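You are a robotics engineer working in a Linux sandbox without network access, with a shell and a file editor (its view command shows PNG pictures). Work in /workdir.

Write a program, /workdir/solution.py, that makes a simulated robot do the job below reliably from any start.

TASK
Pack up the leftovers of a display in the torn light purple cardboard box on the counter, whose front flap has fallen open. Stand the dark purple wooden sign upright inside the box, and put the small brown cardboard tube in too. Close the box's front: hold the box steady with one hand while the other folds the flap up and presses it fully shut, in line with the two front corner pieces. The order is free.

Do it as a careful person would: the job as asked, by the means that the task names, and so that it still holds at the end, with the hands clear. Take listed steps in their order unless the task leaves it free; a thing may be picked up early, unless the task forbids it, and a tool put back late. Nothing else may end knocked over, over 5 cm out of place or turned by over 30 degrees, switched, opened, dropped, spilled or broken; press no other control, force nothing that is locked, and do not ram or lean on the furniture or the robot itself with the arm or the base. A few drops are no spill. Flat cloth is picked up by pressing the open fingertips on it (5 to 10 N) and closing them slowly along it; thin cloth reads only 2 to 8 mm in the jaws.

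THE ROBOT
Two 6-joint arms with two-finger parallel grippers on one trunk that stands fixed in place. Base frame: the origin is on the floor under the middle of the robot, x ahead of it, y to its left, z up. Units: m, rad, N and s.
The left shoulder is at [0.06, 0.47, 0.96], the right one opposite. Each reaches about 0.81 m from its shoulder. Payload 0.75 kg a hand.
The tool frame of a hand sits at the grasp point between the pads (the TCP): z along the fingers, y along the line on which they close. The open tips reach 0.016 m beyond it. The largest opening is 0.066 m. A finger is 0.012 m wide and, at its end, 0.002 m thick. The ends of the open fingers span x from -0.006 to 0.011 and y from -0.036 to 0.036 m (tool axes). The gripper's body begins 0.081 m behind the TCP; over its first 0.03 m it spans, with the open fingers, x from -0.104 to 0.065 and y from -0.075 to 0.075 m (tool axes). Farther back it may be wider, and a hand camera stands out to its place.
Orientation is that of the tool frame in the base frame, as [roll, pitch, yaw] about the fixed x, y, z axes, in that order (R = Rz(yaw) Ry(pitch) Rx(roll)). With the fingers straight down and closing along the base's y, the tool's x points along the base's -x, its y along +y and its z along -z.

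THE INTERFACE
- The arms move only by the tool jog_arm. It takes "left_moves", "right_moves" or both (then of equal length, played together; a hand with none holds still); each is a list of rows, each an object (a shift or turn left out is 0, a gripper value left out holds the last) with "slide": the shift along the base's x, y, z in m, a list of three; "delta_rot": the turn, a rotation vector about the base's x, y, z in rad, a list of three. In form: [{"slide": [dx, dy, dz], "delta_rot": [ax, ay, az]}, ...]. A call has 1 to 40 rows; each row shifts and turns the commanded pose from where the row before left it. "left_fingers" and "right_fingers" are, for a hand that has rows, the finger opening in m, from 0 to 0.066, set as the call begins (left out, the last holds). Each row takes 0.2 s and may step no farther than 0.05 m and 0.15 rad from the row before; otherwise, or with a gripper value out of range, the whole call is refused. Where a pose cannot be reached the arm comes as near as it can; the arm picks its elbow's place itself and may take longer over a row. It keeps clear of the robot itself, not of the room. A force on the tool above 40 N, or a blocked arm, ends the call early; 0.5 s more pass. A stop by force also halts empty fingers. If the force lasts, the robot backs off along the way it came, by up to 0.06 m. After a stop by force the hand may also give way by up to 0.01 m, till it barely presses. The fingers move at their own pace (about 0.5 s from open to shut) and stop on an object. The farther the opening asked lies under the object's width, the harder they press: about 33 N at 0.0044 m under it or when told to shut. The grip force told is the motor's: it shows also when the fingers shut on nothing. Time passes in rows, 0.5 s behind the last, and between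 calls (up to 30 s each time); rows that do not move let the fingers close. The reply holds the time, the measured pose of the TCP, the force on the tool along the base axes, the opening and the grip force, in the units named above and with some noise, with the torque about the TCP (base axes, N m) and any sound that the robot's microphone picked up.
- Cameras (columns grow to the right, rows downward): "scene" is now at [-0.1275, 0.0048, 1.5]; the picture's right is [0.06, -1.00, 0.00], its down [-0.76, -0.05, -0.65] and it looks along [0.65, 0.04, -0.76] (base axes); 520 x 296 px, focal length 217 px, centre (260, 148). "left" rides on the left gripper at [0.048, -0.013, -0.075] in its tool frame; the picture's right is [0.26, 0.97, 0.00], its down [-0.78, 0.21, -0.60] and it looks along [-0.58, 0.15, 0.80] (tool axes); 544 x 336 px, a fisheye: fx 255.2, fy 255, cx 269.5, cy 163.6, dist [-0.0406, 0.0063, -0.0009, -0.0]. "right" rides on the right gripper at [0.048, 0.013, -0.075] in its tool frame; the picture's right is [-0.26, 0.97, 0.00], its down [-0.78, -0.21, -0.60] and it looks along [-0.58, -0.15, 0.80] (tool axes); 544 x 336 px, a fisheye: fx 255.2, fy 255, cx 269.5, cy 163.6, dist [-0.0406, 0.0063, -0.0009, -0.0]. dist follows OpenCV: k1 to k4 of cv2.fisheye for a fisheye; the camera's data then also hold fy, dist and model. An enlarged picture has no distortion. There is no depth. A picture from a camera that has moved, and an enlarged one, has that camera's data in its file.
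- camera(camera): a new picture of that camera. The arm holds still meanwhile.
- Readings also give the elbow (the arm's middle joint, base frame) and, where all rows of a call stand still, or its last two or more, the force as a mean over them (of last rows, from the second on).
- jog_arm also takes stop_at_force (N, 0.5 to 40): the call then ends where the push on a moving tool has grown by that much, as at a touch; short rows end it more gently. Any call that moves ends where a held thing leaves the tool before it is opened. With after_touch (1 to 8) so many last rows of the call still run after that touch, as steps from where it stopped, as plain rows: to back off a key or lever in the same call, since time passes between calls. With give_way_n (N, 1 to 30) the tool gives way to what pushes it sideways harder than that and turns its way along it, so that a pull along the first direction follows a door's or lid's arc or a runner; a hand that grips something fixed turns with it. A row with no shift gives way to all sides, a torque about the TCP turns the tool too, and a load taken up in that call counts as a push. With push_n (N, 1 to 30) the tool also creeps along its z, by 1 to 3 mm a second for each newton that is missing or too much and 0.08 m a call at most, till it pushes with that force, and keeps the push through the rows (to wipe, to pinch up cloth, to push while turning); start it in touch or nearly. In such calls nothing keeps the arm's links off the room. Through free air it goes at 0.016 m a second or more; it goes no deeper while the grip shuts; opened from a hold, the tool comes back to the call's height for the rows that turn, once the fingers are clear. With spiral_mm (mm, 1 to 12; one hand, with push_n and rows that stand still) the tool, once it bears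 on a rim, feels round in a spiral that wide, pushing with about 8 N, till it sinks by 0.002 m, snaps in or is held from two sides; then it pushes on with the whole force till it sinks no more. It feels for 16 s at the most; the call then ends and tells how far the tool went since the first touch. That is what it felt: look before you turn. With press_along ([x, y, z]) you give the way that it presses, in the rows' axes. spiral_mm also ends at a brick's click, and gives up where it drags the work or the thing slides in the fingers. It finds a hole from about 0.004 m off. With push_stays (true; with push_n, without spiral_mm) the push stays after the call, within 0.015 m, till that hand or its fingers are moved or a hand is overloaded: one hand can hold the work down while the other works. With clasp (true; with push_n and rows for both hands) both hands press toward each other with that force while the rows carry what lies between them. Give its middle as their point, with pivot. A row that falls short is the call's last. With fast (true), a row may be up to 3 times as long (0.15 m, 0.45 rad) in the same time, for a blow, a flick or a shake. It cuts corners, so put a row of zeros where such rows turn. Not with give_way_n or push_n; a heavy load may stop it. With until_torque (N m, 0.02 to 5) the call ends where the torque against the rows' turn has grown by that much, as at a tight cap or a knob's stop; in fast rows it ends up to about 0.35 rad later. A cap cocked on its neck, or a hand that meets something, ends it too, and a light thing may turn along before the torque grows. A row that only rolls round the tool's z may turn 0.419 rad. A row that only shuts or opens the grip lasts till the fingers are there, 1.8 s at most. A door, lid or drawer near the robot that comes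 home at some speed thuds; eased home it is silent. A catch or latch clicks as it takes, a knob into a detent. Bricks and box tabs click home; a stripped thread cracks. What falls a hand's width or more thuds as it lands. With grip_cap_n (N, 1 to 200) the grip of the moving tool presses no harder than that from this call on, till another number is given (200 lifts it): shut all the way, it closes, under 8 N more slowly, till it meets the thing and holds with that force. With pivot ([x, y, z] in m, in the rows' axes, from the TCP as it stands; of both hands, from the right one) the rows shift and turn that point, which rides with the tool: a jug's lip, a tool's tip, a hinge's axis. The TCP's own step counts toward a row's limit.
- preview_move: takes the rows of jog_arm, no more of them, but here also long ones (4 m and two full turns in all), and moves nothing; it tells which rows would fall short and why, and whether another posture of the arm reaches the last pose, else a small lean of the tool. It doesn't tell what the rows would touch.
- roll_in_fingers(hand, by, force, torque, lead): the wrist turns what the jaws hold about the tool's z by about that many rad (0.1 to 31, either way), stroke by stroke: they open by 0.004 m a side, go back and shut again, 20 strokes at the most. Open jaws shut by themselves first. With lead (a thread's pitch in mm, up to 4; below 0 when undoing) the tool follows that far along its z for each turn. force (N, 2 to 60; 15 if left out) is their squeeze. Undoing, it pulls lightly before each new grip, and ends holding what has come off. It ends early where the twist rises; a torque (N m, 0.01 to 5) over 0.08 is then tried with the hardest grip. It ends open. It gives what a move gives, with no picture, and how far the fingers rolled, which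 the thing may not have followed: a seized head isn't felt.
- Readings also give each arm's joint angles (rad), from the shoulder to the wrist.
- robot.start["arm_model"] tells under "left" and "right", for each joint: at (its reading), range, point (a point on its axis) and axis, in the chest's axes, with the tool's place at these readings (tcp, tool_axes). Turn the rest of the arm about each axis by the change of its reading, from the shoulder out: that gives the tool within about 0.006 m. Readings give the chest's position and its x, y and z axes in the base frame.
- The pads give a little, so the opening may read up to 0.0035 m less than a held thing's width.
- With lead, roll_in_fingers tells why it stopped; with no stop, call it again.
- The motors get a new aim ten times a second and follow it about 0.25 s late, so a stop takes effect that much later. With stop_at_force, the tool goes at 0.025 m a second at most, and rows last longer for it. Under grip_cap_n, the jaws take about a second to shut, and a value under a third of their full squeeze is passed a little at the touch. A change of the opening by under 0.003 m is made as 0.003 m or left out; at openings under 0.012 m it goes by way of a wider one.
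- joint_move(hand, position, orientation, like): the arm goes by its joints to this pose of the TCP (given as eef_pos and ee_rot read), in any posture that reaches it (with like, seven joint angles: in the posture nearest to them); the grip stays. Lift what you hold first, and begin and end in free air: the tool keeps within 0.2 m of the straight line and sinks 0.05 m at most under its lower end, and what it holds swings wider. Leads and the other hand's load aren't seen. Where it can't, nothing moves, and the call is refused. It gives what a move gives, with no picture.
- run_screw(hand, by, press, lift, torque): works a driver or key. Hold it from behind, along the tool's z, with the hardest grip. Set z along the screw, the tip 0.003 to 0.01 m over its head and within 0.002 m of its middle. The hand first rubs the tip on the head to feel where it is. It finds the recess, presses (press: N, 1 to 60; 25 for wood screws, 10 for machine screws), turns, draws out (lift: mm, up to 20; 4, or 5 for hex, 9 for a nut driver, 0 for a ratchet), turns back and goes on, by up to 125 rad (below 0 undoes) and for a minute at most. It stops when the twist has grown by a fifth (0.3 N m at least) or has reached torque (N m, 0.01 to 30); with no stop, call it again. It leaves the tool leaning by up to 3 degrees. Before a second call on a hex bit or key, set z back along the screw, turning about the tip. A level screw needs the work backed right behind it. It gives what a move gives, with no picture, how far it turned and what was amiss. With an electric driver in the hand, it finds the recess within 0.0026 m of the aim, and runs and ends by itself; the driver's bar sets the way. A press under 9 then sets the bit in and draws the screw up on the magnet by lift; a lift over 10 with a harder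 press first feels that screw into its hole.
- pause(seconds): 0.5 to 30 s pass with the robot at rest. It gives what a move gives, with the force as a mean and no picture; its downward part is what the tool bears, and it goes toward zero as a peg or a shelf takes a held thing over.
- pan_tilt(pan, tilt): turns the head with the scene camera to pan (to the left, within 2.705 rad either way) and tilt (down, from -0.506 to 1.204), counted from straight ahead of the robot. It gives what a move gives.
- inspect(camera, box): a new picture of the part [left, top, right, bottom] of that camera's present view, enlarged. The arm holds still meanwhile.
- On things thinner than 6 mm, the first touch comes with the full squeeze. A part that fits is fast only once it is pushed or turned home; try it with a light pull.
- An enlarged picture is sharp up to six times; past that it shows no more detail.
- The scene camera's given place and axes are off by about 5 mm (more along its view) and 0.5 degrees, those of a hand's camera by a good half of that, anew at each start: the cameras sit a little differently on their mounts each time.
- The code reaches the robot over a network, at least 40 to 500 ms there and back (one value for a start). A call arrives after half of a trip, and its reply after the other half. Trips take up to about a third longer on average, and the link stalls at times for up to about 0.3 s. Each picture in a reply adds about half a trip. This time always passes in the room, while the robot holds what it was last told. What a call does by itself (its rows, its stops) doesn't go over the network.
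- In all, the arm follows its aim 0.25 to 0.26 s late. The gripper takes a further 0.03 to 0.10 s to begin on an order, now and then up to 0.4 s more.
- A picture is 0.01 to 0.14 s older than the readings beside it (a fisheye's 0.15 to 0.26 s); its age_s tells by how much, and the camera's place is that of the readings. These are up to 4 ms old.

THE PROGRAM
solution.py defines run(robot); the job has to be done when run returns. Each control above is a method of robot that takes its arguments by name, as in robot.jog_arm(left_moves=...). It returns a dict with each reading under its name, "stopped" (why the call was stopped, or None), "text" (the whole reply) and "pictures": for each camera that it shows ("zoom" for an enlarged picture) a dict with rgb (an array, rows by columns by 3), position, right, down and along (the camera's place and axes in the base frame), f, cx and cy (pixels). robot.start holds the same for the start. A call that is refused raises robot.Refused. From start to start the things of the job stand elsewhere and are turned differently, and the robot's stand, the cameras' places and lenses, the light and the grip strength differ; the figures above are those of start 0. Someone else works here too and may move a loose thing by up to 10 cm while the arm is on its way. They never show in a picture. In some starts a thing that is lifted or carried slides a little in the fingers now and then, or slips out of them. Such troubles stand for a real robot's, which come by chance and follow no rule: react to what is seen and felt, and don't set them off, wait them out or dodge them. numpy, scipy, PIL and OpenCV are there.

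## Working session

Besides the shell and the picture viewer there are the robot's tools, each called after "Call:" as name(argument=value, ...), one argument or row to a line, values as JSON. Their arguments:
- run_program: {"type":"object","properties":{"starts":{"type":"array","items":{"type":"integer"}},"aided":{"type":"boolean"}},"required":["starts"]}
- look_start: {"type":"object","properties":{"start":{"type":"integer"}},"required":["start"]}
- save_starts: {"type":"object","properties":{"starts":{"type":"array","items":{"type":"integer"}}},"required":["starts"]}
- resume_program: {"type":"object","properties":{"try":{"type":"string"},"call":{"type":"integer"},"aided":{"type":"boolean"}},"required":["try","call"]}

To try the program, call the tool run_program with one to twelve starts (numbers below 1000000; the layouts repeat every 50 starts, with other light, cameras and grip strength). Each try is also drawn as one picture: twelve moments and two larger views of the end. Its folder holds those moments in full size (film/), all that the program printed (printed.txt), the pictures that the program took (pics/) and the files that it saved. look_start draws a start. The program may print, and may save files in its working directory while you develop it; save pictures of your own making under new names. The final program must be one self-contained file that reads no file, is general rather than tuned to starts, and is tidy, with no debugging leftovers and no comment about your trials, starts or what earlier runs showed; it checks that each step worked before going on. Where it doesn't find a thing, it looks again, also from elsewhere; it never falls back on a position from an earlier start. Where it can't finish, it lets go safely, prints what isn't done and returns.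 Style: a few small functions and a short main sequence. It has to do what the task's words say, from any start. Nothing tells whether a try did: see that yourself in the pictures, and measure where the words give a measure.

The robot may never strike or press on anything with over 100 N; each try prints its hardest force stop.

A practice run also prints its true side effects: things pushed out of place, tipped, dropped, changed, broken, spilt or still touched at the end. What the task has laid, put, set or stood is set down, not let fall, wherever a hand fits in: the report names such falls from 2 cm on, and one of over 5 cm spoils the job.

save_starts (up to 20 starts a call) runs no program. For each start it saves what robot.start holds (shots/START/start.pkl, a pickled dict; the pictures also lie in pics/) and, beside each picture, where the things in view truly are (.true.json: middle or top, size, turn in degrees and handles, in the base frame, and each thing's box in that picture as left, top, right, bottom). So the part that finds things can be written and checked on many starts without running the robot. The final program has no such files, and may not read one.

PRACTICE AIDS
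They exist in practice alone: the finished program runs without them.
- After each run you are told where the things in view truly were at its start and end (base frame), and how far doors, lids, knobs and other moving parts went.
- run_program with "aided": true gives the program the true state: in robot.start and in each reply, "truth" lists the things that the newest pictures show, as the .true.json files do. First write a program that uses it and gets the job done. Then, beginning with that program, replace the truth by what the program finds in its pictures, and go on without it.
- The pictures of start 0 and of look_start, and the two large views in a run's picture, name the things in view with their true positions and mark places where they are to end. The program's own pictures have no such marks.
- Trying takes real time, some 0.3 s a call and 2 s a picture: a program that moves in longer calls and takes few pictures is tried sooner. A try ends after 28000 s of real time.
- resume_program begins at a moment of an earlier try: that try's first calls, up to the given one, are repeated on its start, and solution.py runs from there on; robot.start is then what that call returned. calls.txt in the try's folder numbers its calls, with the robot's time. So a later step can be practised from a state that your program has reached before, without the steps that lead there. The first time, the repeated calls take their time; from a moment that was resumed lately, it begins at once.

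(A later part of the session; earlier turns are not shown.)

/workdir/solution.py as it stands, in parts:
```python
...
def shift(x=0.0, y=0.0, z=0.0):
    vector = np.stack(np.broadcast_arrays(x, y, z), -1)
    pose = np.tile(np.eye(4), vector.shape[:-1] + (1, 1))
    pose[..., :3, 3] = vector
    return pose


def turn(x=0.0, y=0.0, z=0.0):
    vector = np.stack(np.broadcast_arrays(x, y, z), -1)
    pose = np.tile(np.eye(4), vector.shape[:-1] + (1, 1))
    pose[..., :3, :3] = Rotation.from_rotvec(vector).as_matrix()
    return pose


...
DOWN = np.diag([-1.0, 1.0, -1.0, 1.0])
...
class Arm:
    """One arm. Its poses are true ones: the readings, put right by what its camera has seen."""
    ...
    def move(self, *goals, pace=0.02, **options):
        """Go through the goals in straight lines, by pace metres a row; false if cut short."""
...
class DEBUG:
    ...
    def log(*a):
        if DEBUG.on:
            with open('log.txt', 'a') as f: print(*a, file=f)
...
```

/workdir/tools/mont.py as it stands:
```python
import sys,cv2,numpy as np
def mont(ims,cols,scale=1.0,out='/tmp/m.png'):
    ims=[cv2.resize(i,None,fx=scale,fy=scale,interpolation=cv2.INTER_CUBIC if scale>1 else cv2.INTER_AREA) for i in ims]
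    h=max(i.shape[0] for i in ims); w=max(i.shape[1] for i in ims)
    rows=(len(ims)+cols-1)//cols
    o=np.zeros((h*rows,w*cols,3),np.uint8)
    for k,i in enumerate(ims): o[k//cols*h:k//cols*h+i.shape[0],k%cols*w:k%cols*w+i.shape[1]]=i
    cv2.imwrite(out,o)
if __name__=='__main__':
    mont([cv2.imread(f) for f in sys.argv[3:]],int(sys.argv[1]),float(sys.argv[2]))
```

```bash
cd /workdir && cat runs/009_start9/log.txt | cut -c1-170; python3 tools/mont.py 5 0.6 runs/009_start9/dbg_*.png
```

```text
   4.0 l 10 at [271.9 360.9 270.5] F [5.6, -1.8, 7.9] w 0.0659 0.1
   miss [ -1.9  -0.9  -0.5   0.5  -4.1 -13.4]
   6.6 r 10 at [ 271.7 -360.5  271. ] F [10.1, 5.9, 9.9] w 0.0659 0.0
   miss [ -1.7   0.5  -1.   -6.8 -26.6   0.5]
PIC 1 over [('box', 0.58, 2.08)] [351.3 -56.3 860. ]
PIC 2 fingers [('fingers', 0.43, 0.25)] [-0. -0.  0.]
PIC 3 sight_left [('box', 0.68, 1.33)] [-0.4 -0.2 -0.5 -5.3 -0.5  1.5]
PIC 4 fingers [('fingers', 0.55, 0.25)] [-0. -0.  0.]
PIC 5 sight_right [('box', 0.53, 2.01)] [14.3  3.1 -2.2 -3.5 -1.4  5. ]
  16.3 l 18 at [427.2  58.7 188.4] F [-14.0, 21.6, -10.3] w 0.0659 0.1
   miss [  0.5  -0.4   4.6 -20.4  -0.6   9. ]
  17.3 l 2 at [427.8  57.8 188.2] F [-11.9, 16.9, -9.9] w 0.0659 0.0
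   miss [ -0.1   0.5   4.8 -15.4   1.9  -1.4]
  18.4 l 2 at [426.9  55.  185.8] F [13.2, -18.8, 9.0] w 0.0659 0.1
   miss [ 0.8  3.3  7.2 -2.7 -6.1  2. ]
  19.4 l 2 at [428.4  58.2 188.4] F [-4.8, 4.4, -8.4] w 0.0659 0.1
   miss [-0.7  0.1  4.6 -5.7 -8.9 -1. ]
  20.4 l 2 at [428.9  58.4 189.3] F [-1.0, 1.7, -6.7] w 0.0659 0.1
PIC 6 sight_left [('box', 0.34, 0.49)] [ 0.9  1.2 -8.1 -1.1  1.7 -0.2]
  24.2 l 6 at [426.5  60.5 133.4] F [15.7, -21.7, 3.8] w 0.03 0.0
   miss [ 1.3 -2.2 -0.4 -1.8  3.1  4. ]
  25.2 l 2 at [426.8  59.8 136.3] F [-3.8, 5.8, -6.2] w 0.03 0.0
   miss [ 1.  -1.5 -3.3  3.9  4.6 -2.9]
  26.3 l 2 at [427.1  59.3 137.9] F [-5.8, 8.5, -4.3] w 0.03 0.0
   miss [ 0.7 -1.  -4.9  8.8  7.3 -5.2]
  27.3 l 2 at [427.4  58.2 139.1] F [-6.1, 8.3, -2.3] w 0.03 0.2
   miss [ 0.4  0.1 -6.1 12.7  9.   0.2]
  28.3 l 2 at [427.7  57.3 137.9] F [-12.6, 17.8, -5.9] w 0.03 0.1
  31.1 l 6 at [427.8  57.1 137.2] F [-10.6, 15.3, 0.2] w 0.0027 22.5
  35.2 r 17 at [255.5 -54.  165.8] F [-2.1, -16.2, -3.5] w 0.0659 0.1
   miss [  4.2   6.6   1.9  11.6   3.7 -10.9]
  36.2 r 2 at [258.5 -44.5 167.9] F [-2.0, -17.8, -6.1] w 0.0659 0.1
   miss [ 1.2 -2.9 -0.2 -2.1  6.5 -6.7]
  38.2 r 7 at [260.2 -45.4  53.3] F [0.0, 3.7, 6.8] w 0.0659 0.0
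   miss [ -0.5  -2.   -5.6 -15.6  -3.8   0.2]
  39.2 r 2 at [260.9 -46.3  47. ] F [1.4, 2.3, 4.4] w 0.0659 0.1
   miss [-1.2 -1.1  0.7 -3.  -0.4  0.7]
PIC 7 sight_right [('box', 0.28, 0.97)] [-24.7   8.1  13.2   0.4  -4.1   1.8]
  42.5 r 3 at [268.6 -47.9  27.5] F [-2.4, -0.7, 5.9] w 0.0199 0.0
   miss [ 1.  -0.5  0.2  1.8 10.7  4.3]
PIC 8 ready []
descend
  43.5 r 1 at [268.6 -47.8  27.4] F [-0.6, 1.4, 7.7] w 0.0198 0.1
  44.3 r 1 at [268.7 -47.7  27.4] F [-2.9, 0.7, 10.3] w 0.0198 0.2
  45.1 r 1 at [268.7 -47.7  27.3] F [-3.4, 2.4, 14.2] w 0.0196 0.1
  46.0 r 1 at [268.6 -47.7  27.2] F [-3.4, 2.1, 16.3] w 0.0194 0.0
  46.8 r 1 at [268.6 -47.8  27.1] F [-5.2, -0.2, 19.1] w 0.0192 0.0
  47.6 r 1 at [268.6 -47.8  27. ] F [-7.0, -0.7, 21.4] w 0.0192 0.1
  48.4 r 1 at [268.7 -47.8  27. ] F [-8.8, -3.3, 24.5] w 0.019 0.0
  49.3 r 1 at [268.6 -47.9  26.8] F [-9.0, 0.1, 26.6] w 0.0186 0.0
PIC 9 down []
      TRUTH [(None, [0.422, -0.071, 0.864], -97.0), (0.3, None, None)]
  52.2 r 4 at [268.7 -47.7  27.5] F [-1.4, -4.3, 0.6] w 0.0198 0.2 stops so far: 1, the hardest at 47 N stopped in row 4 (right hand): the force on the tool passed its li
      tip [[-80.7   0.6   9.9]]
      TRUTH [(None, [0.421, -0.071, 0.864], -97.0), (0.3, None, None)]
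  53.6 r 4 at [275.4 -49.2  28. ] F [-5.2, -8.7, 0.5] w 0.0199 0.1 stops so far: 1, the hardest at 47 N
      tip [[-73.9  -0.3  10.4]]
      TRUTH [(None, [0.424, -0.07, 0.864], -97.0), (0.2, None, None)]
  55.1 r 4 at [280.5 -49.   28.9] F [-8.1, -12.3, 0.8] w 0.0199 0.4 stops so far: 1, the hardest at 47 N
      tip [[-68.9   0.4  11.3]]
      TRUTH [(None, [0.427, -0.068, 0.864], -96.0), (0.4, None, None)]
PIC 10 push []
  57.8 r 4 at [284.7 -50.1  31.7] F [-5.3, -6.7, -6.2] w 0.0203 0.7 stops so far: 1, the hardest at 47 N
      tip [[-64.7  -0.5  14. ]]
      TRUTH [(None, [0.429, -0.068, 0.864], -95.0), (1.5, None, None)]
  59.8 r 4 at [291.9 -51.   42.7] F [-5.0, -3.9, -9.4] w 0.0203 1.3 stops so far: 1, the hardest at 47 N
      tip [[-57.5  -0.9  25. ]]
      TRUTH [(None, [0.434, -0.067, 0.865], -94.0), (13.3, None, None)]
PIC 11 push []
  62.6 r 4 at [301.6 -50.9  53.9] F [-7.8, -5.6, -5.9] w 0.0203 0.9 stops so far: 1, the hardest at 47 N
      tip [[-47.9   0.2  36.2]]
      TRUTH [(None, [0.438, -0.066, 0.865], -93.0), (26.7, None, None)]
  64.0 r 4 at [313.1 -50.2  65.5] F [-9.2, -3.8, -0.8] w 0.0201 1.1 stops so far: 1, the hardest at 47 N
      tip [[-36.4   2.2  47.8]]
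      TRUTH [(None, [0.439, -0.065, 0.865], -93.0), (42.9, None, None)]
PIC 12 push []
  66.8 r 4 at [320.8 -50.2  71.9] F [-11.1, -6.9, 4.1] w 0.0199 0.1 stops so far: 1, the hardest at 47 N
      tip [[-28.7   3.   54.2]]
      TRUTH [(None, [0.44, -0.065, 0.865], -93.0), (52.8, None, None)]
  68.2 r 4 at [326.9 -50.5  75.8] F [-10.7, -6.0, 6.0] w 0.0198 0.1 stops so far: 1, the hardest at 47 N
      tip [[-22.5   3.4  58.2]]
      TRUTH [(None, [0.44, -0.065, 0.865], -93.0), (60.3, None, None)]
  69.6 r 4 at [334.4 -50.7  79.2] F [-10.9, -8.5, 6.8] w 0.0198 0.1 stops so far: 1, the hardest at 47 N
      tip [[-15.    4.   61.6]]
      TRUTH [(None, [0.44, -0.065, 0.865], -93.0), (68.4, None, None)]
PIC 13 push []
PIC 14 pressed []
  72.1 r 2 at [307.9 -49.6  71.1] F [4.2, 12.5, 0.4] w 0.0199 0.0 stops so far: 1, the hardest at 47 N
   miss [-8.4 -1.7  6.6 -2.1  0.3 10.5]
  73.2 r 2 at [299.3 -53.7  68.7] F [6.4, 19.3, -4.4] w 0.0199 0.0 stops so far: 1, the hardest at 47 N
   miss [ 0.2  2.4  9.  13.2 -5.5 11.3]
  74.2 r 2 at [298.2 -54.   73.1] F [2.5, 7.0, -8.5] w 0.0199 0.1 stops so far: 1, the hardest at 47 N
   miss [ 1.3  2.7  4.6 16.2 -5.9 -1.6]
  75.2 r 2 at [298.4 -53.7  76. ] F [0.7, -1.3, -10.5] w 0.0201 0.3 stops so far: 1, the hardest at 47 N
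   miss [ 1.1  2.4  1.7  6.6 -2.3  3.5]
      TRUTH [(None, [0.42, -0.078, 0.869], -97.0), (48.5, None, None)]
PIC 15 back []
  82.0 r 24 at [ 274.3 -353.3  288.3] F [-0.9, 0.6, -10.3] w 0.0199 0.0 stops so far: 1, the hardest at 47 N
   miss [ -4.3  -6.7 -18.3  -8.1  14.2  36.2]
  83.0 r 2 at [ 270.3 -360.1  274.3] F [11.9, 5.0, 9.4] w 0.0199 0.0 stops so far: 1, the hardest at 47 N
   miss [-0.3  0.1 -4.3 -4.3 -4.1  3.2]
  84.0 r 2 at [ 270.5 -360.4  268.7] F [12.3, 4.0, 9.6] w 0.0199 0.1 stops so far: 1, the hardest at 47 N
   miss [-0.5  0.4  1.3 -3.7 -2.   5.2]
  86.0 l 6 at [426.3  57.3 141.3] F [-9.0, 13.4, -5.1] w 0.0296 0.1 stops so far: 1, the hardest at 47 N
  91.0 l 21 at [273.4 358.6 275.4] F [7.9, -6.4, 6.8] w 0.0296 0.1 stops so far: 1, the hardest at 47 N
   miss [ -3.4   1.4  -5.4   7.6 -15.2  -8.7]
  92.0 l 2 at [270.1 361.2 269.7] F [9.2, -3.7, 8.5] w 0.0296 0.0 stops so far: 1, the hardest at 47 N
   miss [ -0.1  -1.2   0.3   4.  -11.6  -1.4]
PIC 16 end []
```

View /tmp/m.png

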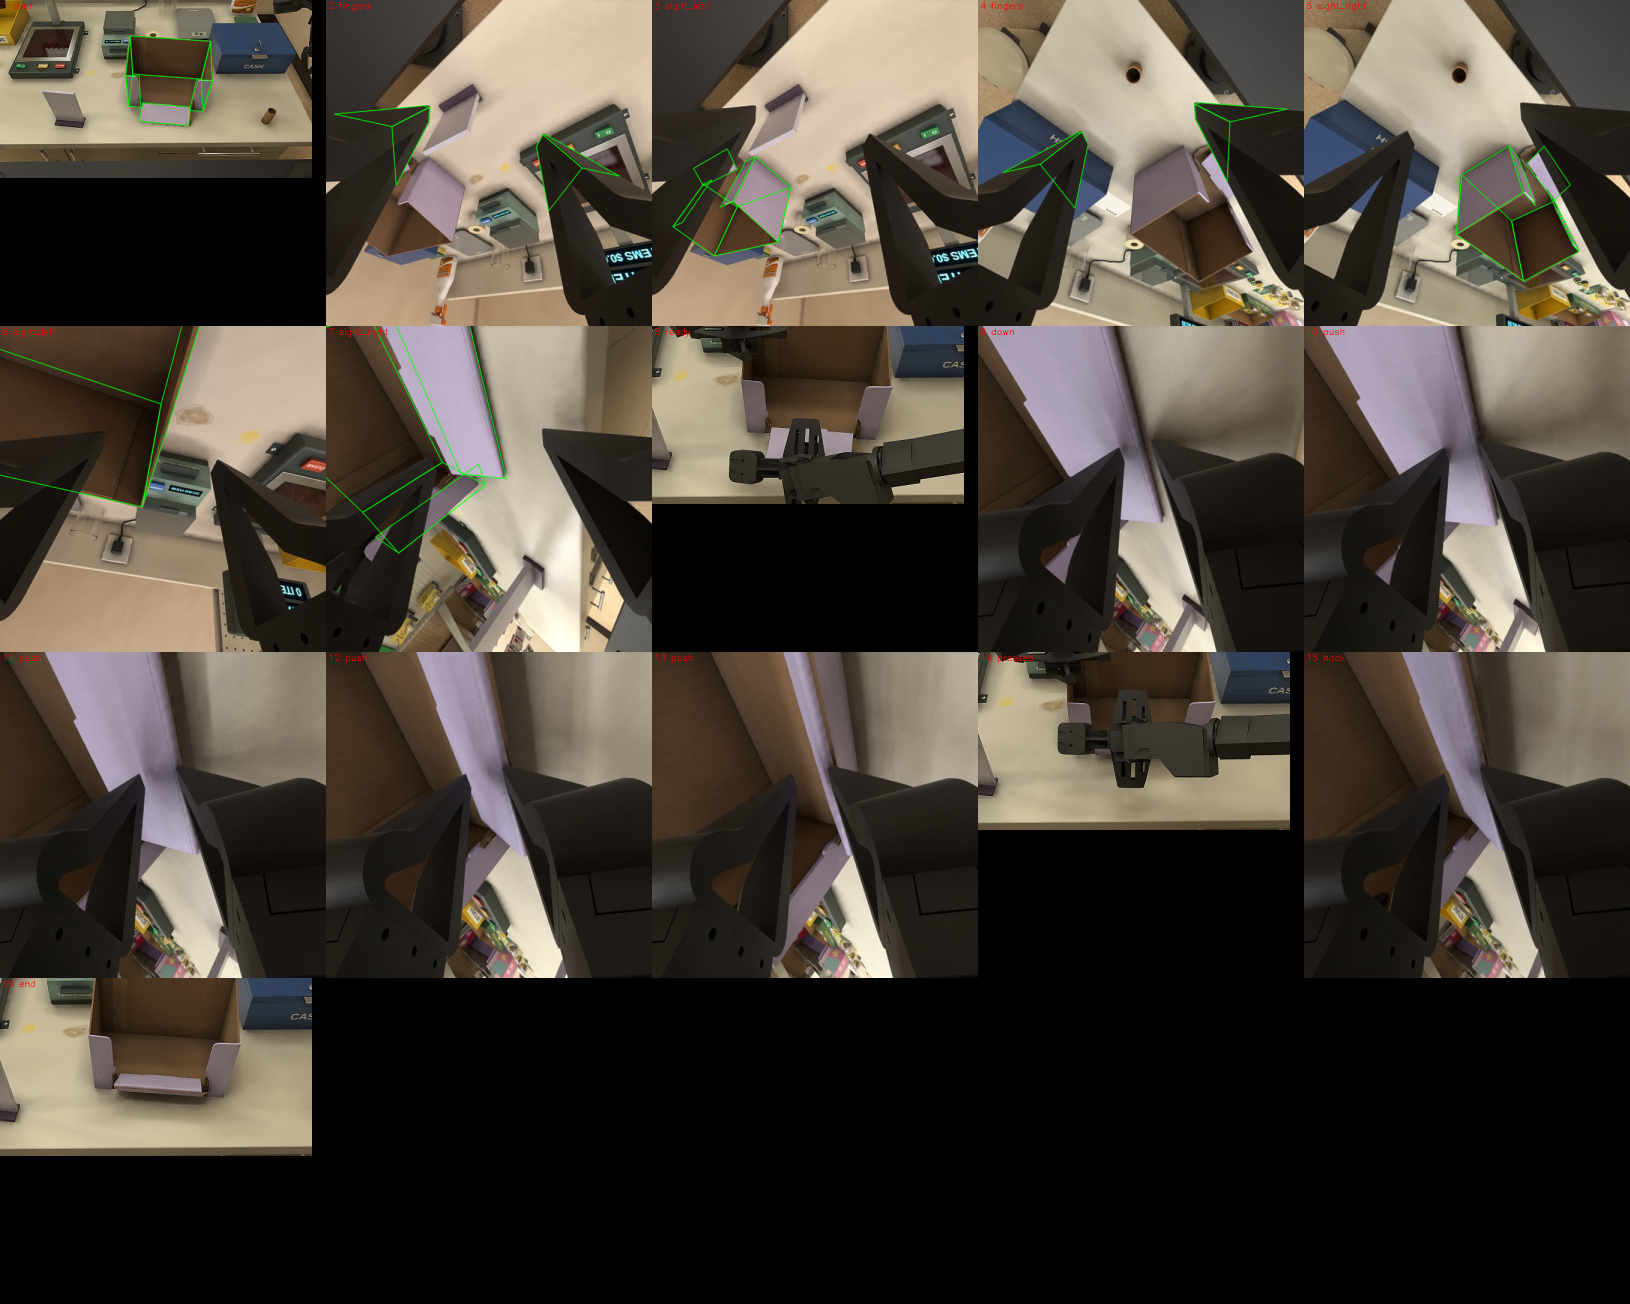

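```bash
cd /workdir && python3 - <<'E'
import json,glob,collections
N=collections.defaultdict(list)
for s in range(40):
    import pickle
    T=sum((json.load(open(f))['things'] for f in glob.glob(f'shots/{s}/pics/*.true.json')),[])
    k=[t for t in T if t['name']=='void key'][0]['centre'];off=(k[0]-.506,k[1]-.36)
    for t in T:
        c=t.get('centre',t.get('top'));N[t['name']].append((s,round(c[0]-off[0],2),round(c[1]-off[1],2),c[2],t.get('size')))
for n,v in N.items():
    if v[0][3]>.85 and abs(v[0][2])<.6:print(n,len(v),v[0],len({x[1:3] for x in v}))
print(N.get('coin'))
E
python3 tools/mont.py 2 1.3 runs/009_start9/dbg_002*.png runs/009_start9/dbg_004*.png
```

```text
desk sign 120 (0, 0.25, 0.2, 0.93, [0.088, 0.036, 0.14]) 37
torn display box 240 (0, 0.42, -0.08, 0.864, [0.226, 0.13]) 14
spent label core 120 (0, 0.29, -0.29, 0.887, [0.025, 0.026, 0.054]) 39
torn box flap 120 (0, 0.32, -0.07, 0.869, None) 10
cash box key 81 (0, 0.52, -0.38, 0.946, None) 1
price checker switch 120 (0, 0.51, 0.44, 0.899, None) 1
void key 120 (0, 0.51, 0.36, 0.898, None) 1
cash box lid 99 (0, 0.59, -0.38, 0.95, None) 1
clear key 108 (0, 0.51, 0.3, 0.898, None) 1
mint swirl lid 120 (0, 0.55, 0.56, 0.883, [0.032, 0.032, 0.027]) 1
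cash box 72 (0, 0.59, -0.38, 0.897, [0.25, 0.18, 0.075]) 1
mint lip balm tester 99 (1, 0.55, 0.56, 0.866, [0.032, 0.032, 0.013]) 1
None
```

View /workdir/runs/009_start9/film.png

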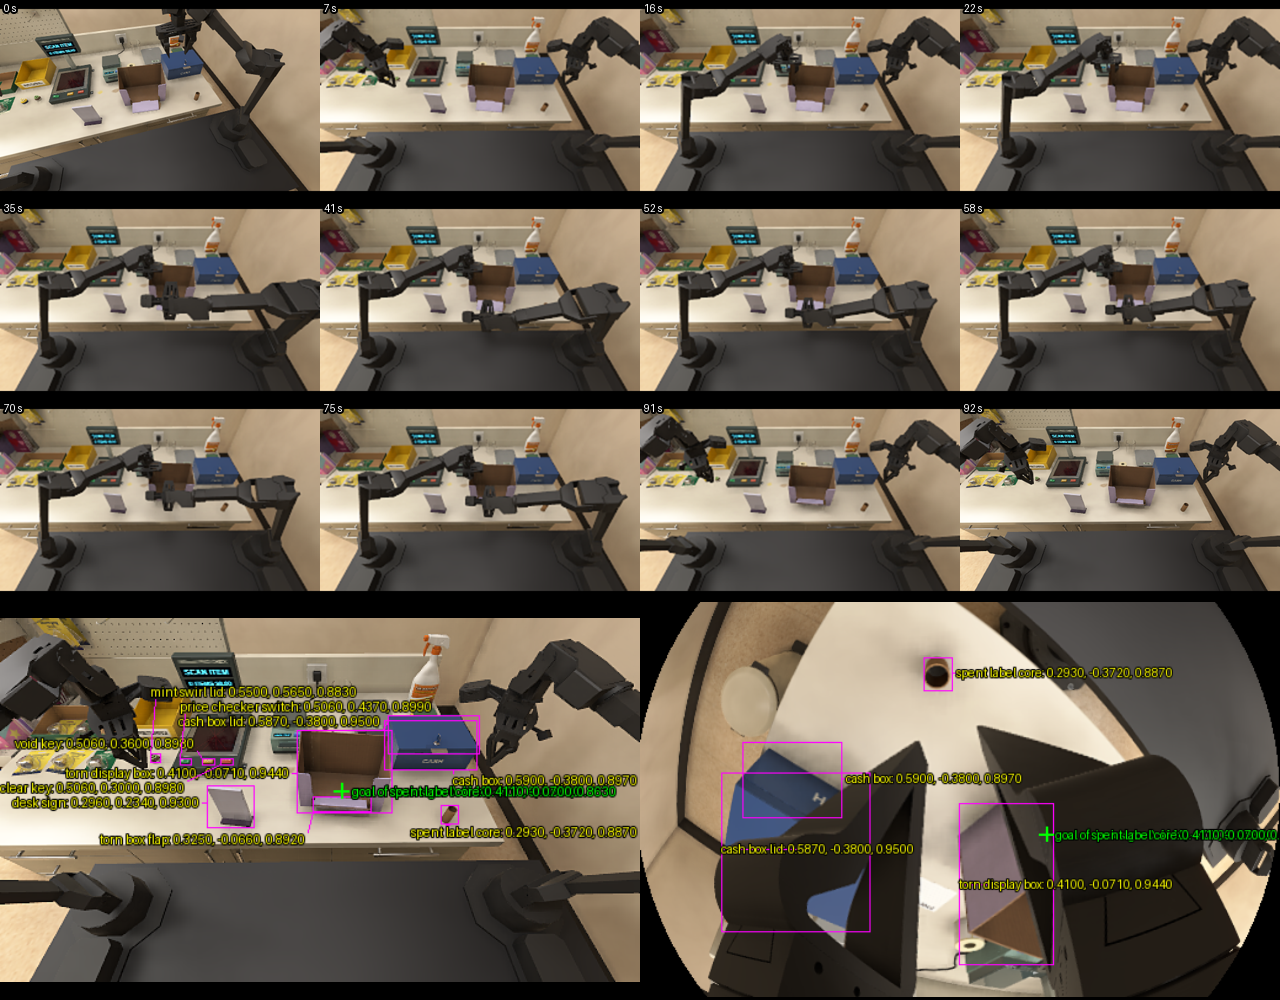

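```bash
cd /workdir && cat > /tmp/z_exp2.py <<'E'

def run(robot):
    L,R=Arm(robot,'left'),Arm(robot,'right')
    seen={}
    def note(r):
        for t in r['truth']: seen[t['name']]=t.get('centre',t.get('top'))
    for a in (L,R):
        s=a.sign
        for p,y,t in (((.45,s*.3,1.12),-s*1.2,.2),((.58,s*.25,1.1),-s*1.4,.5),((.62,s*.3,1.1),-s*.5,.7)):
            a.move(shift(*p)@turn(z=y)@turn(y=-t)@DOWN,fingers=.066)
            note(robot.inspect(camera=a.side,box=[110,10,430,330]))
        a.move(a.home)
    for i in range(3): robot.pause(seconds=30)
    DEBUG.log(seen)
E
cat parts/[a-y]_*.py /tmp/z_exp2.py > solution.py
```

```text
(no output)
```

Call:
run_program(
  starts=[9],
  aided=true,
)

```text
start 9: the program ran to its end; ended at 118 s after 17 calls; force stops 0; side effects: none; picture: runs/010_start9/film.png
truly, at the start (base frame, m): desk sign middle [0.296, 0.234, 0.93], turned 83.0 degrees; torn display box top [0.419, -0.068, 0.864], turned -98.0 degrees; spent label core middle [0.293, -0.372, 0.887], turned 111.0 degrees; torn display box middle [0.417, -0.068, 0.945], turned -98.0 degrees; torn box flap middle [0.313, -0.061, 0.869], turned to 0.3 degrees (shut 88.0, open 0.0); price checker switch middle [0.506, 0.437, 0.899], turned to 12.0 degrees (shut -12.0, open 12.0); void key middle [0.506, 0.36, 0.898], slid to -0.0 (shut 0.0, open 0.003); clear key middle [0.506, 0.3, 0.898], slid to -0.0 (shut 0.0, open 0.003); mint swirl lid middle [0.55, 0.565, 0.883], turned -90.0 degrees; cash box key middle [0.522, -0.38, 0.946], turned to 0.0 degrees (shut 0.0, open 90.0); mint lip balm tester middle [0.55, 0.565, 0.866], turned -90.0 degrees; lemon swirl lid middle [0.55, 0.64, 0.883], turned -90.0 degrees; lemon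 lip balm tester middle [0.55, 0.64, 0.866], turned -90.0 degrees; cash box lid middle [0.587, -0.38, 0.95], turned to -0.0 degrees (shut 0.0, open 105.0)
truly, at the end (base frame, m): desk sign middle [0.296, 0.234, 0.93], turned 83.0 degrees; torn display box top [0.419, -0.068, 0.864], turned -98.0 degrees; spent label core middle [0.293, -0.372, 0.887], turned 111.0 degrees; torn display box middle [0.417, -0.068, 0.945], turned -98.0 degrees; torn box flap middle [0.313, -0.061, 0.869], turned to 0.3 degrees (shut 88.0, open 0.0); void key middle [0.506, 0.36, 0.898], slid to -0.0 (shut 0.0, open 0.003); clear key middle [0.506, 0.3, 0.898], slid to -0.0 (shut 0.0, open 0.003); price checker switch middle [0.506, 0.437, 0.899], turned to 12.0 degrees (shut -12.0, open 12.0); cash box lid middle [0.587, -0.38, 0.95], turned to -0.0 degrees (shut 0.0, open 105.0); cash box middle [0.59, -0.38, 0.897], turned -90.0 degrees; mint swirl lid middle [0.55, 0.565, 0.883], turned -90.0 degrees
truly, parts that move: torn box flap turns from 88 (shut) to 0 (open) degrees: 0.3 at the start, 0.3 to 0.3 on the way, 0.3 at the end; price checker switch turns from -12 (shut) to 12 (open) degrees: 12 at the start, 12 to 12 on the way, 12 at the end; void key slides from 0 (shut) to 3 (open) mm: -0 at the start, -0 to -0 on the way, -0 at the end; clear key slides from 0 (shut) to 3 (open) mm: -0 at the start, -0 to -0 on the way, -0 at the end; cash box key turns from 0 (shut) to 90 (open) degrees: 0 at the start, 0 to 0 on the way, 0 at the end; cash box lid turns from 0 (shut) to 105 (open) degrees: -0 at the start, -0 to -0 on the way, -0 at the end; label printer lid turns from 0 (shut) to 110 (open) degrees: -0 at the start, -0 to -0 on the way, -0 at the end; print key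 slides from 0 (shut) to 3 (open) mm: -0 at the start, -0 to -0 on the way, -0 at the end
```

```bash
cd /workdir && ls && ls runs && ls runs/010_start9 runs/010_start9/pics && tail -c 2500 runs/010_start9/log.txt
```

```text
parts
pics
runs
shots
solution.py
start0
tools
002_start1
004_start0
005_start33
006_start13
006_start38
006_start4
007_start25
007_start7
008_start5
009_start9
010_start9
runs/010_start9:
calls.txt
film
film.png
log.txt
pics
printed.txt
solution.py

runs/010_start9/pics:
000_left.json
000_left.png
000_right.json
000_right.png
000_scene.json
000_scene.png
002_zoom.json
002_zoom.png
005_zoom.json
005_zoom.png
007_zoom.json
007_zoom.png
011_zoom.json
011_zoom.png
014_zoom.json
014_zoom.png
016_zoom.json
016_zoom.png
   3.2 l 13 at [447.9 303.1 257.1] F [-13.9, 4.5, -8.9] w 0.0659 0.0
   5.8 l 8 at [576.5 248.4 238.5] F [-17.4, 3.3, -6.7] w 0.0659 0.0 left hand out of reach, approached as far as the arm can: row 8 (row 8: the arm is stretched; short by 0.006 m and 0.017 rad)
   8.6 l 10 at [624.  300.9 222.2] F [22.4, -3.4, 6.7] w 0.0659 0.1
  13.2 l 19 at [272.  357.5 290.4] F [8.4, -4.1, 7.7] w 0.0659 0.1
  16.4 r 13 at [ 446.2 -303.4  264.2] F [-2.0, -0.9, 3.0] w 0.0659 0.1
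  18.8 r 8 at [ 578.2 -249.7  232.4] F [-20.6, -5.1, -8.4] w 0.0659 0.1 right hand out of reach, approached as far as the arm can: row 8 (row 8: the arm is stretched; short by 0.004 m and 0.0 rad)
  21.6 r 10 at [ 625.2 -300.6  222.3] F [26.9, 6.2, 8.0] w 0.0659 0.0
  26.2 r 19 at [ 270.7 -358.5  293.1] F [10.5, 4.8, 8.6] w 0.0659 0.1
{'desk sign': [0.296, 0.234, 0.93], 'torn display box': [0.417, -0.068, 0.945], 'spent label core': [0.293, -0.372, 0.887], 'torn box flap': [0.313, -0.061, 0.869], 'clear key': [0.506, 0.3, 0.898], 'void key': [0.506, 0.36, 0.898], 'price checker switch': [0.506, 0.437, 0.899], 'print key': [0.599, 0.065, 0.933], 'label printer lid': [0.698, 0.1, 0.95], 'mint swirl lid': [0.55, 0.565, 0.883], 'label printer': [0.66, 0.1, 0.895], 'mint lip balm tester': [0.55, 0.565, 0.866], 'cash box key': [0.522, -0.38, 0.946], 'lemon swirl lid': [0.55, 0.64, 0.883], 'cash box lid': [0.587, -0.38, 0.95], 'label roll': [0.66, -0.03, 0.887], 'coin': [0.52, -0.06, 0.861], 'returns bin': [0.77, 0.61, 0.902], 'cash box': [0.59, -0.38, 0.897], 'stock card': [0.62, -0.18, 0.86], 'top supply chest drawer': [0.544, -0.27, 0.744], 'sponge': [0.785, -0.43, 0.876], 'parcel scale': [0.8, -0.22, 0.869], 'spray bottle trigger': [0.9, -0.404, 1.085], 'spray bottle': [0.9, -0.44, 0.995]}
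```

```bash
cd /workdir && cat parts/a_geom.py parts/b_see.py
```

```text
"""Pack the sign and the tube into the torn box, then shut its front flap.

Things are found by matching their outlines to colour edges in the pictures. The head
camera places them on the counter; before a hand touches anything, its own camera
measures how far the hand truly is from its readings. Poses are 4 x 4 matrices.
"""
import cv2
import numpy as np
from scipy.spatial import cKDTree
from scipy.spatial.transform import Rotation

COUNTER = 0.86
LILAC, PALE, PURPLE, BROWN, BLUE, BLACK = range(6)
random = np.random.default_rng(0)


# ---------------------------------------------------------------- geometry

def shift(x=0.0, y=0.0, z=0.0):
    vector = np.stack(np.broadcast_arrays(x, y, z), -1)
    pose = np.tile(np.eye(4), vector.shape[:-1] + (1, 1))
    pose[..., :3, 3] = vector
    return pose


def turn(x=0.0, y=0.0, z=0.0):
    vector = np.stack(np.broadcast_arrays(x, y, z), -1)
    pose = np.tile(np.eye(4), vector.shape[:-1] + (1, 1))
    pose[..., :3, :3] = Rotation.from_rotvec(vector).as_matrix()
    return pose


def carry(pose, points):
    """Points of a frame, given in the frame that the pose (or each of the poses) lies in."""
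    return points @ np.swapaxes(pose[..., :3, :3], -1, -2) + pose[..., None, :3, 3]


def nudge(pose, step):
    """The pose shifted by step[:3] and turned on the spot by step[3:], both in base axes."""
    step = np.asarray(step, float)
    moved = turn(*step.T[3:]) @ pose
    moved[..., :3, 3] = pose[..., :3, 3] + step[..., :3]
    return moved


def step_between(start, end):
    spin = Rotation.from_matrix(end[:3, :3] @ start[:3, :3].T).as_rotvec()
    return np.r_[end[:3, 3] - start[:3, 3], spin]


# ---------------------------------------------------------------- what things look like

class Shape:
    """A thing's coloured faces, each listed anticlockwise, sampled along their edges."""

    def __init__(self, name, faces, spacing):
        self.name, self.faces = name, faces
        edges = {}
        for colour, corners in faces:
            normal = np.cross(np.subtract(corners[1], corners[0]), np.subtract(corners[2], corners[1]))
            for a, b in zip(corners, corners[1:] + corners[:1]):
                edges[colour, a, b] = normal, edges.pop((colour, b, a), [np.zeros(3)])[0]
        samples = []
        for (colour, a, b), normals in edges.items():
            count = int(np.ceil(np.linalg.norm(np.subtract(b, a)) / spacing))
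            piece = np.subtract(b, a) / count
            samples += [([a + (i + 0.5) * piece, piece, *normals], colour) for i in range(count)]
        vectors, self.colours = map(np.float32, zip(*samples))
        self.points, self.pieces, *self.normals = np.swapaxes(vectors, 0, 1)


def prism(colour, outline, bottom, top, front=None):
    sides = [[(*a, bottom), (*b, bottom), (*b, top), (*a, top)]
             for a, b in zip(outline, outline[1:] + outline[:1])]
    ends = [[(*a, top) for a in outline], [(*a, bottom) for a in outline[::-1]]]
    return [(colour if front is None else front, sides[0])] + [(colour, f) for f in sides[1:] + ends]


def rectangle(x0, x1, y0, y1):
    return [(x0, y0), (x1, y0), (x1, y1), (x0, y1)]


def wall(a, b):
    """Both faces of a wall of the box, from its two top corners."""
    outside = [(*a[:2], 0), (*b[:2], 0), b, a]
    return [(LILAC, outside), (BROWN, outside[::-1])]


def fingertip(side):
    """The outer part of an open finger, in the tool's frame."""
    root = [(x, y, -0.025) for x, y in rectangle(-0.012, 0.017, *sorted([side * 0.0357, side * 0.053]))]
    tip = [(x, y, 0.013) for x, y in rectangle(0.0, 0.009, *sorted([side * 0.033, side * 0.036]))]
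    return [(BLACK, [root[i - 1], root[i], tip[i], tip[i - 1]]) for i in range(4)] + [(BLACK, tip)]


# The box's frame lies on the counter in the middle of the flap's hinge; x points into the box.
RIM = [(0.002, -0.079, 0.143), (0.002, -0.122, 0.144), (0.147, -0.122, 0.166),
       (0.148, 0.127, 0.167), (0.0, 0.120, 0.142), (-0.001, 0.081, 0.145)]
WALLS = [face for i in range(5) for face in wall(RIM[i], RIM[i + 1])]
FLAP = [(-0.060, 0.078, 0.005), (-0.061, -0.075, 0.005), (-0.009, -0.077, 0.032), (-0.007, 0.073, 0.032)]
BOX = Shape("box", WALLS + [(LILAC, FLAP)], 0.015)
SIGN = Shape("sign", prism(PURPLE, rectangle(-0.044, 0.044, -0.014, 0.022), 0, 0.007)
             + prism(PALE, rectangle(-0.0435, 0.0435, -0.004, 0.004), 0.007, 0.14, PURPLE), 0.012)
RING = [(0.0127 * np.cos(a), 0.0127 * np.sin(a)) for a in np.arange(16) * np.pi / 8]
TUBE = Shape("tube", prism(BROWN, RING, -0.027, 0.027), 0.012)
CASH_BOX = Shape("cash box", prism(BLUE, rectangle(-0.09, 0.09, -0.125, 0.125), 0, 0.093), 0.03)
FINGERS = Shape("fingers", fingertip(1) + fingertip(-1), 0.003)


# ---------------------------------------------------------------- seeing

def ramp(value, low, high):
    return np.clip((value - low) / (high - low), 0, 1)


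def colour_masks(rgb, white):
    """How much each pixel has of each colour, judged against the counter's white."""
    smooth = cv2.GaussianBlur(rgb.astype(np.float32), (0, 0), 0.8)
    red, green, blue = np.moveaxis(np.log(smooth / white + 0.04), -1, 0)
    violet, warm = red + blue - 2 * green, red - blue
    cool = ramp(blue - green, -0.02, 0.03) * ramp(red - green, -0.10, -0.05)
    light = ramp(green, -1.15, -0.9)
    lilac = cool * light * ramp(violet, 0.10, 0.20)
    pale = cool * light * ramp(violet, 0.03, 0.08) * ramp(violet, 0.22, 0.17)
    purple = ramp(blue - green, 0.08, 0.16) * ramp(red - green, -0.02, 0.06) * (1 - light)
    brown = ramp(warm, 0.16, 0.34) * ramp(violet, 0.25, 0.12) * ramp(red - green, 0.07, 0.13)
    navy = ramp(warm, -0.15, -0.40) * ramp(blue - green, 0.1, 0.2) * ramp(red - green, -0.03, -0.1)
    black = ramp(green, -0.55, -0.95) * (1 - np.maximum.reduce([lilac, purple, brown, navy]))
    masks = np.float32([lilac, pale, purple, brown, navy, black])
    return np.array([cv2.morphologyEx(mask, cv2.MORPH_OPEN, np.ones((3, 3))) for mask in masks])


class View:
    """One undistorted picture, against which poses of a shape can be scored."""

    def __init__(self, picture, white=None):
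        self.rgb, self.focal = picture["rgb"], picture["f"]
        self.centre = np.array([picture["cx"], picture["cy"]]) - 0.5
        self.pose = shift(*picture["position"])
        self.pose[:3, :3] = np.transpose([picture["right"], picture["down"], picture["along"]])
        self.white = self.counter_colour() if white is None else white
        self.masks = colour_masks(self.rgb, self.white)
        hidden = cv2.erode(self.masks[BLACK], np.ones((3, 3)))
        self.clear = np.float32(cv2.dilate(hidden, np.ones((7, 7))) < 0.9)
        self.slopes = {}

    def pixels(self, points):
        local = carry(np.linalg.inv(self.pose), points)
        return local[:, :2] / np.maximum(local[:, 2:], 1e-3) * self.focal + self.centre

    def counter_colour(self):
        spots = np.mgrid[0.28:0.48:0.01, -0.45:0.55:0.01, COUNTER:COUNTER + 1].reshape(3, -1).T
        column, row = self.pixels(spots).astype(int).T
        inside = (column >= 0) & (column < self.rgb.shape[1]) & (row >= 0) & (row < self.rgb.shape[0])
        colours = cv2.blur(self.rgb.astype(np.float32), (5, 5))[row[inside], column[inside]]
        colours = colours[colours[:, 1] > 0.8 * np.percentile(colours[:, 1], 90)]
        return np.median(colours / colours[:, 1:2], 0) * np.median(colours[:, 1])

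    def slope(self, blur):
        """The masks' gradients, stacked in one image; a full edge has strength 1."""
        if blur not in self.slopes:
            layers = []
            for colour, mask in enumerate(self.masks):
                clear = np.ones_like(mask) if colour == BLACK else self.clear
                seen, weight = (cv2.GaussianBlur(image, (0, 0), blur) for image in (mask * clear, clear))
                down, right = np.gradient(2.5 * np.hypot(blur, 1.0) * seen / (weight + 1e-3))
                layers.append(np.dstack([right * clear, down * clear, clear]))
            self.slopes[blur] = np.float32(np.vstack(layers))
        return self.slopes[blur]

    def match(self, shape, poses, blur):
        """For each pose: the length of outline that lies on its colours' edges, and that in view."""
        local = np.float32(np.linalg.inv(self.pose) @ poses)
        axes = local[:, :3, :3]
        points = axes @ shape.points.T + local[:, :3, 3:]
        left, right = (np.float32(np.sum((axes @ normal.T) * points, 1) < 0) for normal in shape.normals)
        depth = np.maximum(points[:, 2], 1e-3)
        x, y = points[:, 0] / depth, points[:, 1] / depth
        column, row = x * self.focal + float(self.centre[0]), y * self.focal + float(self.centre[1])
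        height, width = self.clear.shape
        weight = (left - right) * ((column > 1) & (column < width - 2) & (row > 1) & (row < height - 2))
        dx, dy, dz = np.moveaxis(axes @ shape.pieces.T, 1, 0) * weight
        across, down = dx - x * dz, dy - y * dz
        edge = cv2.remap(self.slope(blur), column, row + shape.colours * height, cv2.INTER_LINEAR)
        found = edge[..., 0] * down - edge[..., 1] * across
        return found.sum(1), (np.hypot(across, down) * edge[..., 2]).sum(1)

    def share(self, shape, pose):
        """The share of the shape's outline that the picture bears out."""
        found, length = self.match(shape, pose[None], 1.5)
        return float(found[0] / (length[0] + 0.02))


def evolve(score, steps, spread, blurs):
    """The best of the steps, bred on through ever sharper pictures."""
    for blur in blurs:
        for _ in range(5):
            marks = np.concatenate([score(steps[i:i + 500], blur) for i in range(0, len(steps), 500)])
            best = steps[np.argsort(-marks)[:40]]
            a, b, c = best[random.integers(len(best), size=(3, 460))]
            mixed = (b - c) * random.uniform(0, 1, (460, 1)) ** 2
            jitter = random.normal(size=a.shape) * spread * blur * random.uniform(0, 1, (460, 1))
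            steps = np.vstack([best, a + mixed + jitter])
    return best[0]


def search(view, shape, rest, span, blurs=(4, 2, 1), count=30000):
    """The shape's best pose within span (x, y, yaw) of the resting pose given."""
    span = np.array([span[0], span[1], 0, 0, 0, span[2]])
    pixel = np.linalg.norm(view.pose[:3, 3] - rest[:3, 3]) / view.focal
    spread = np.sign(span) * pixel * [1, 1, 1, 0, 0, 15]
    best = evolve(lambda steps, blur: view.match(shape, nudge(rest, steps), blur)[0],
                  random.uniform(-1, 1, (count, 6)) * span, spread, blurs)
    return nudge(rest, best)
```

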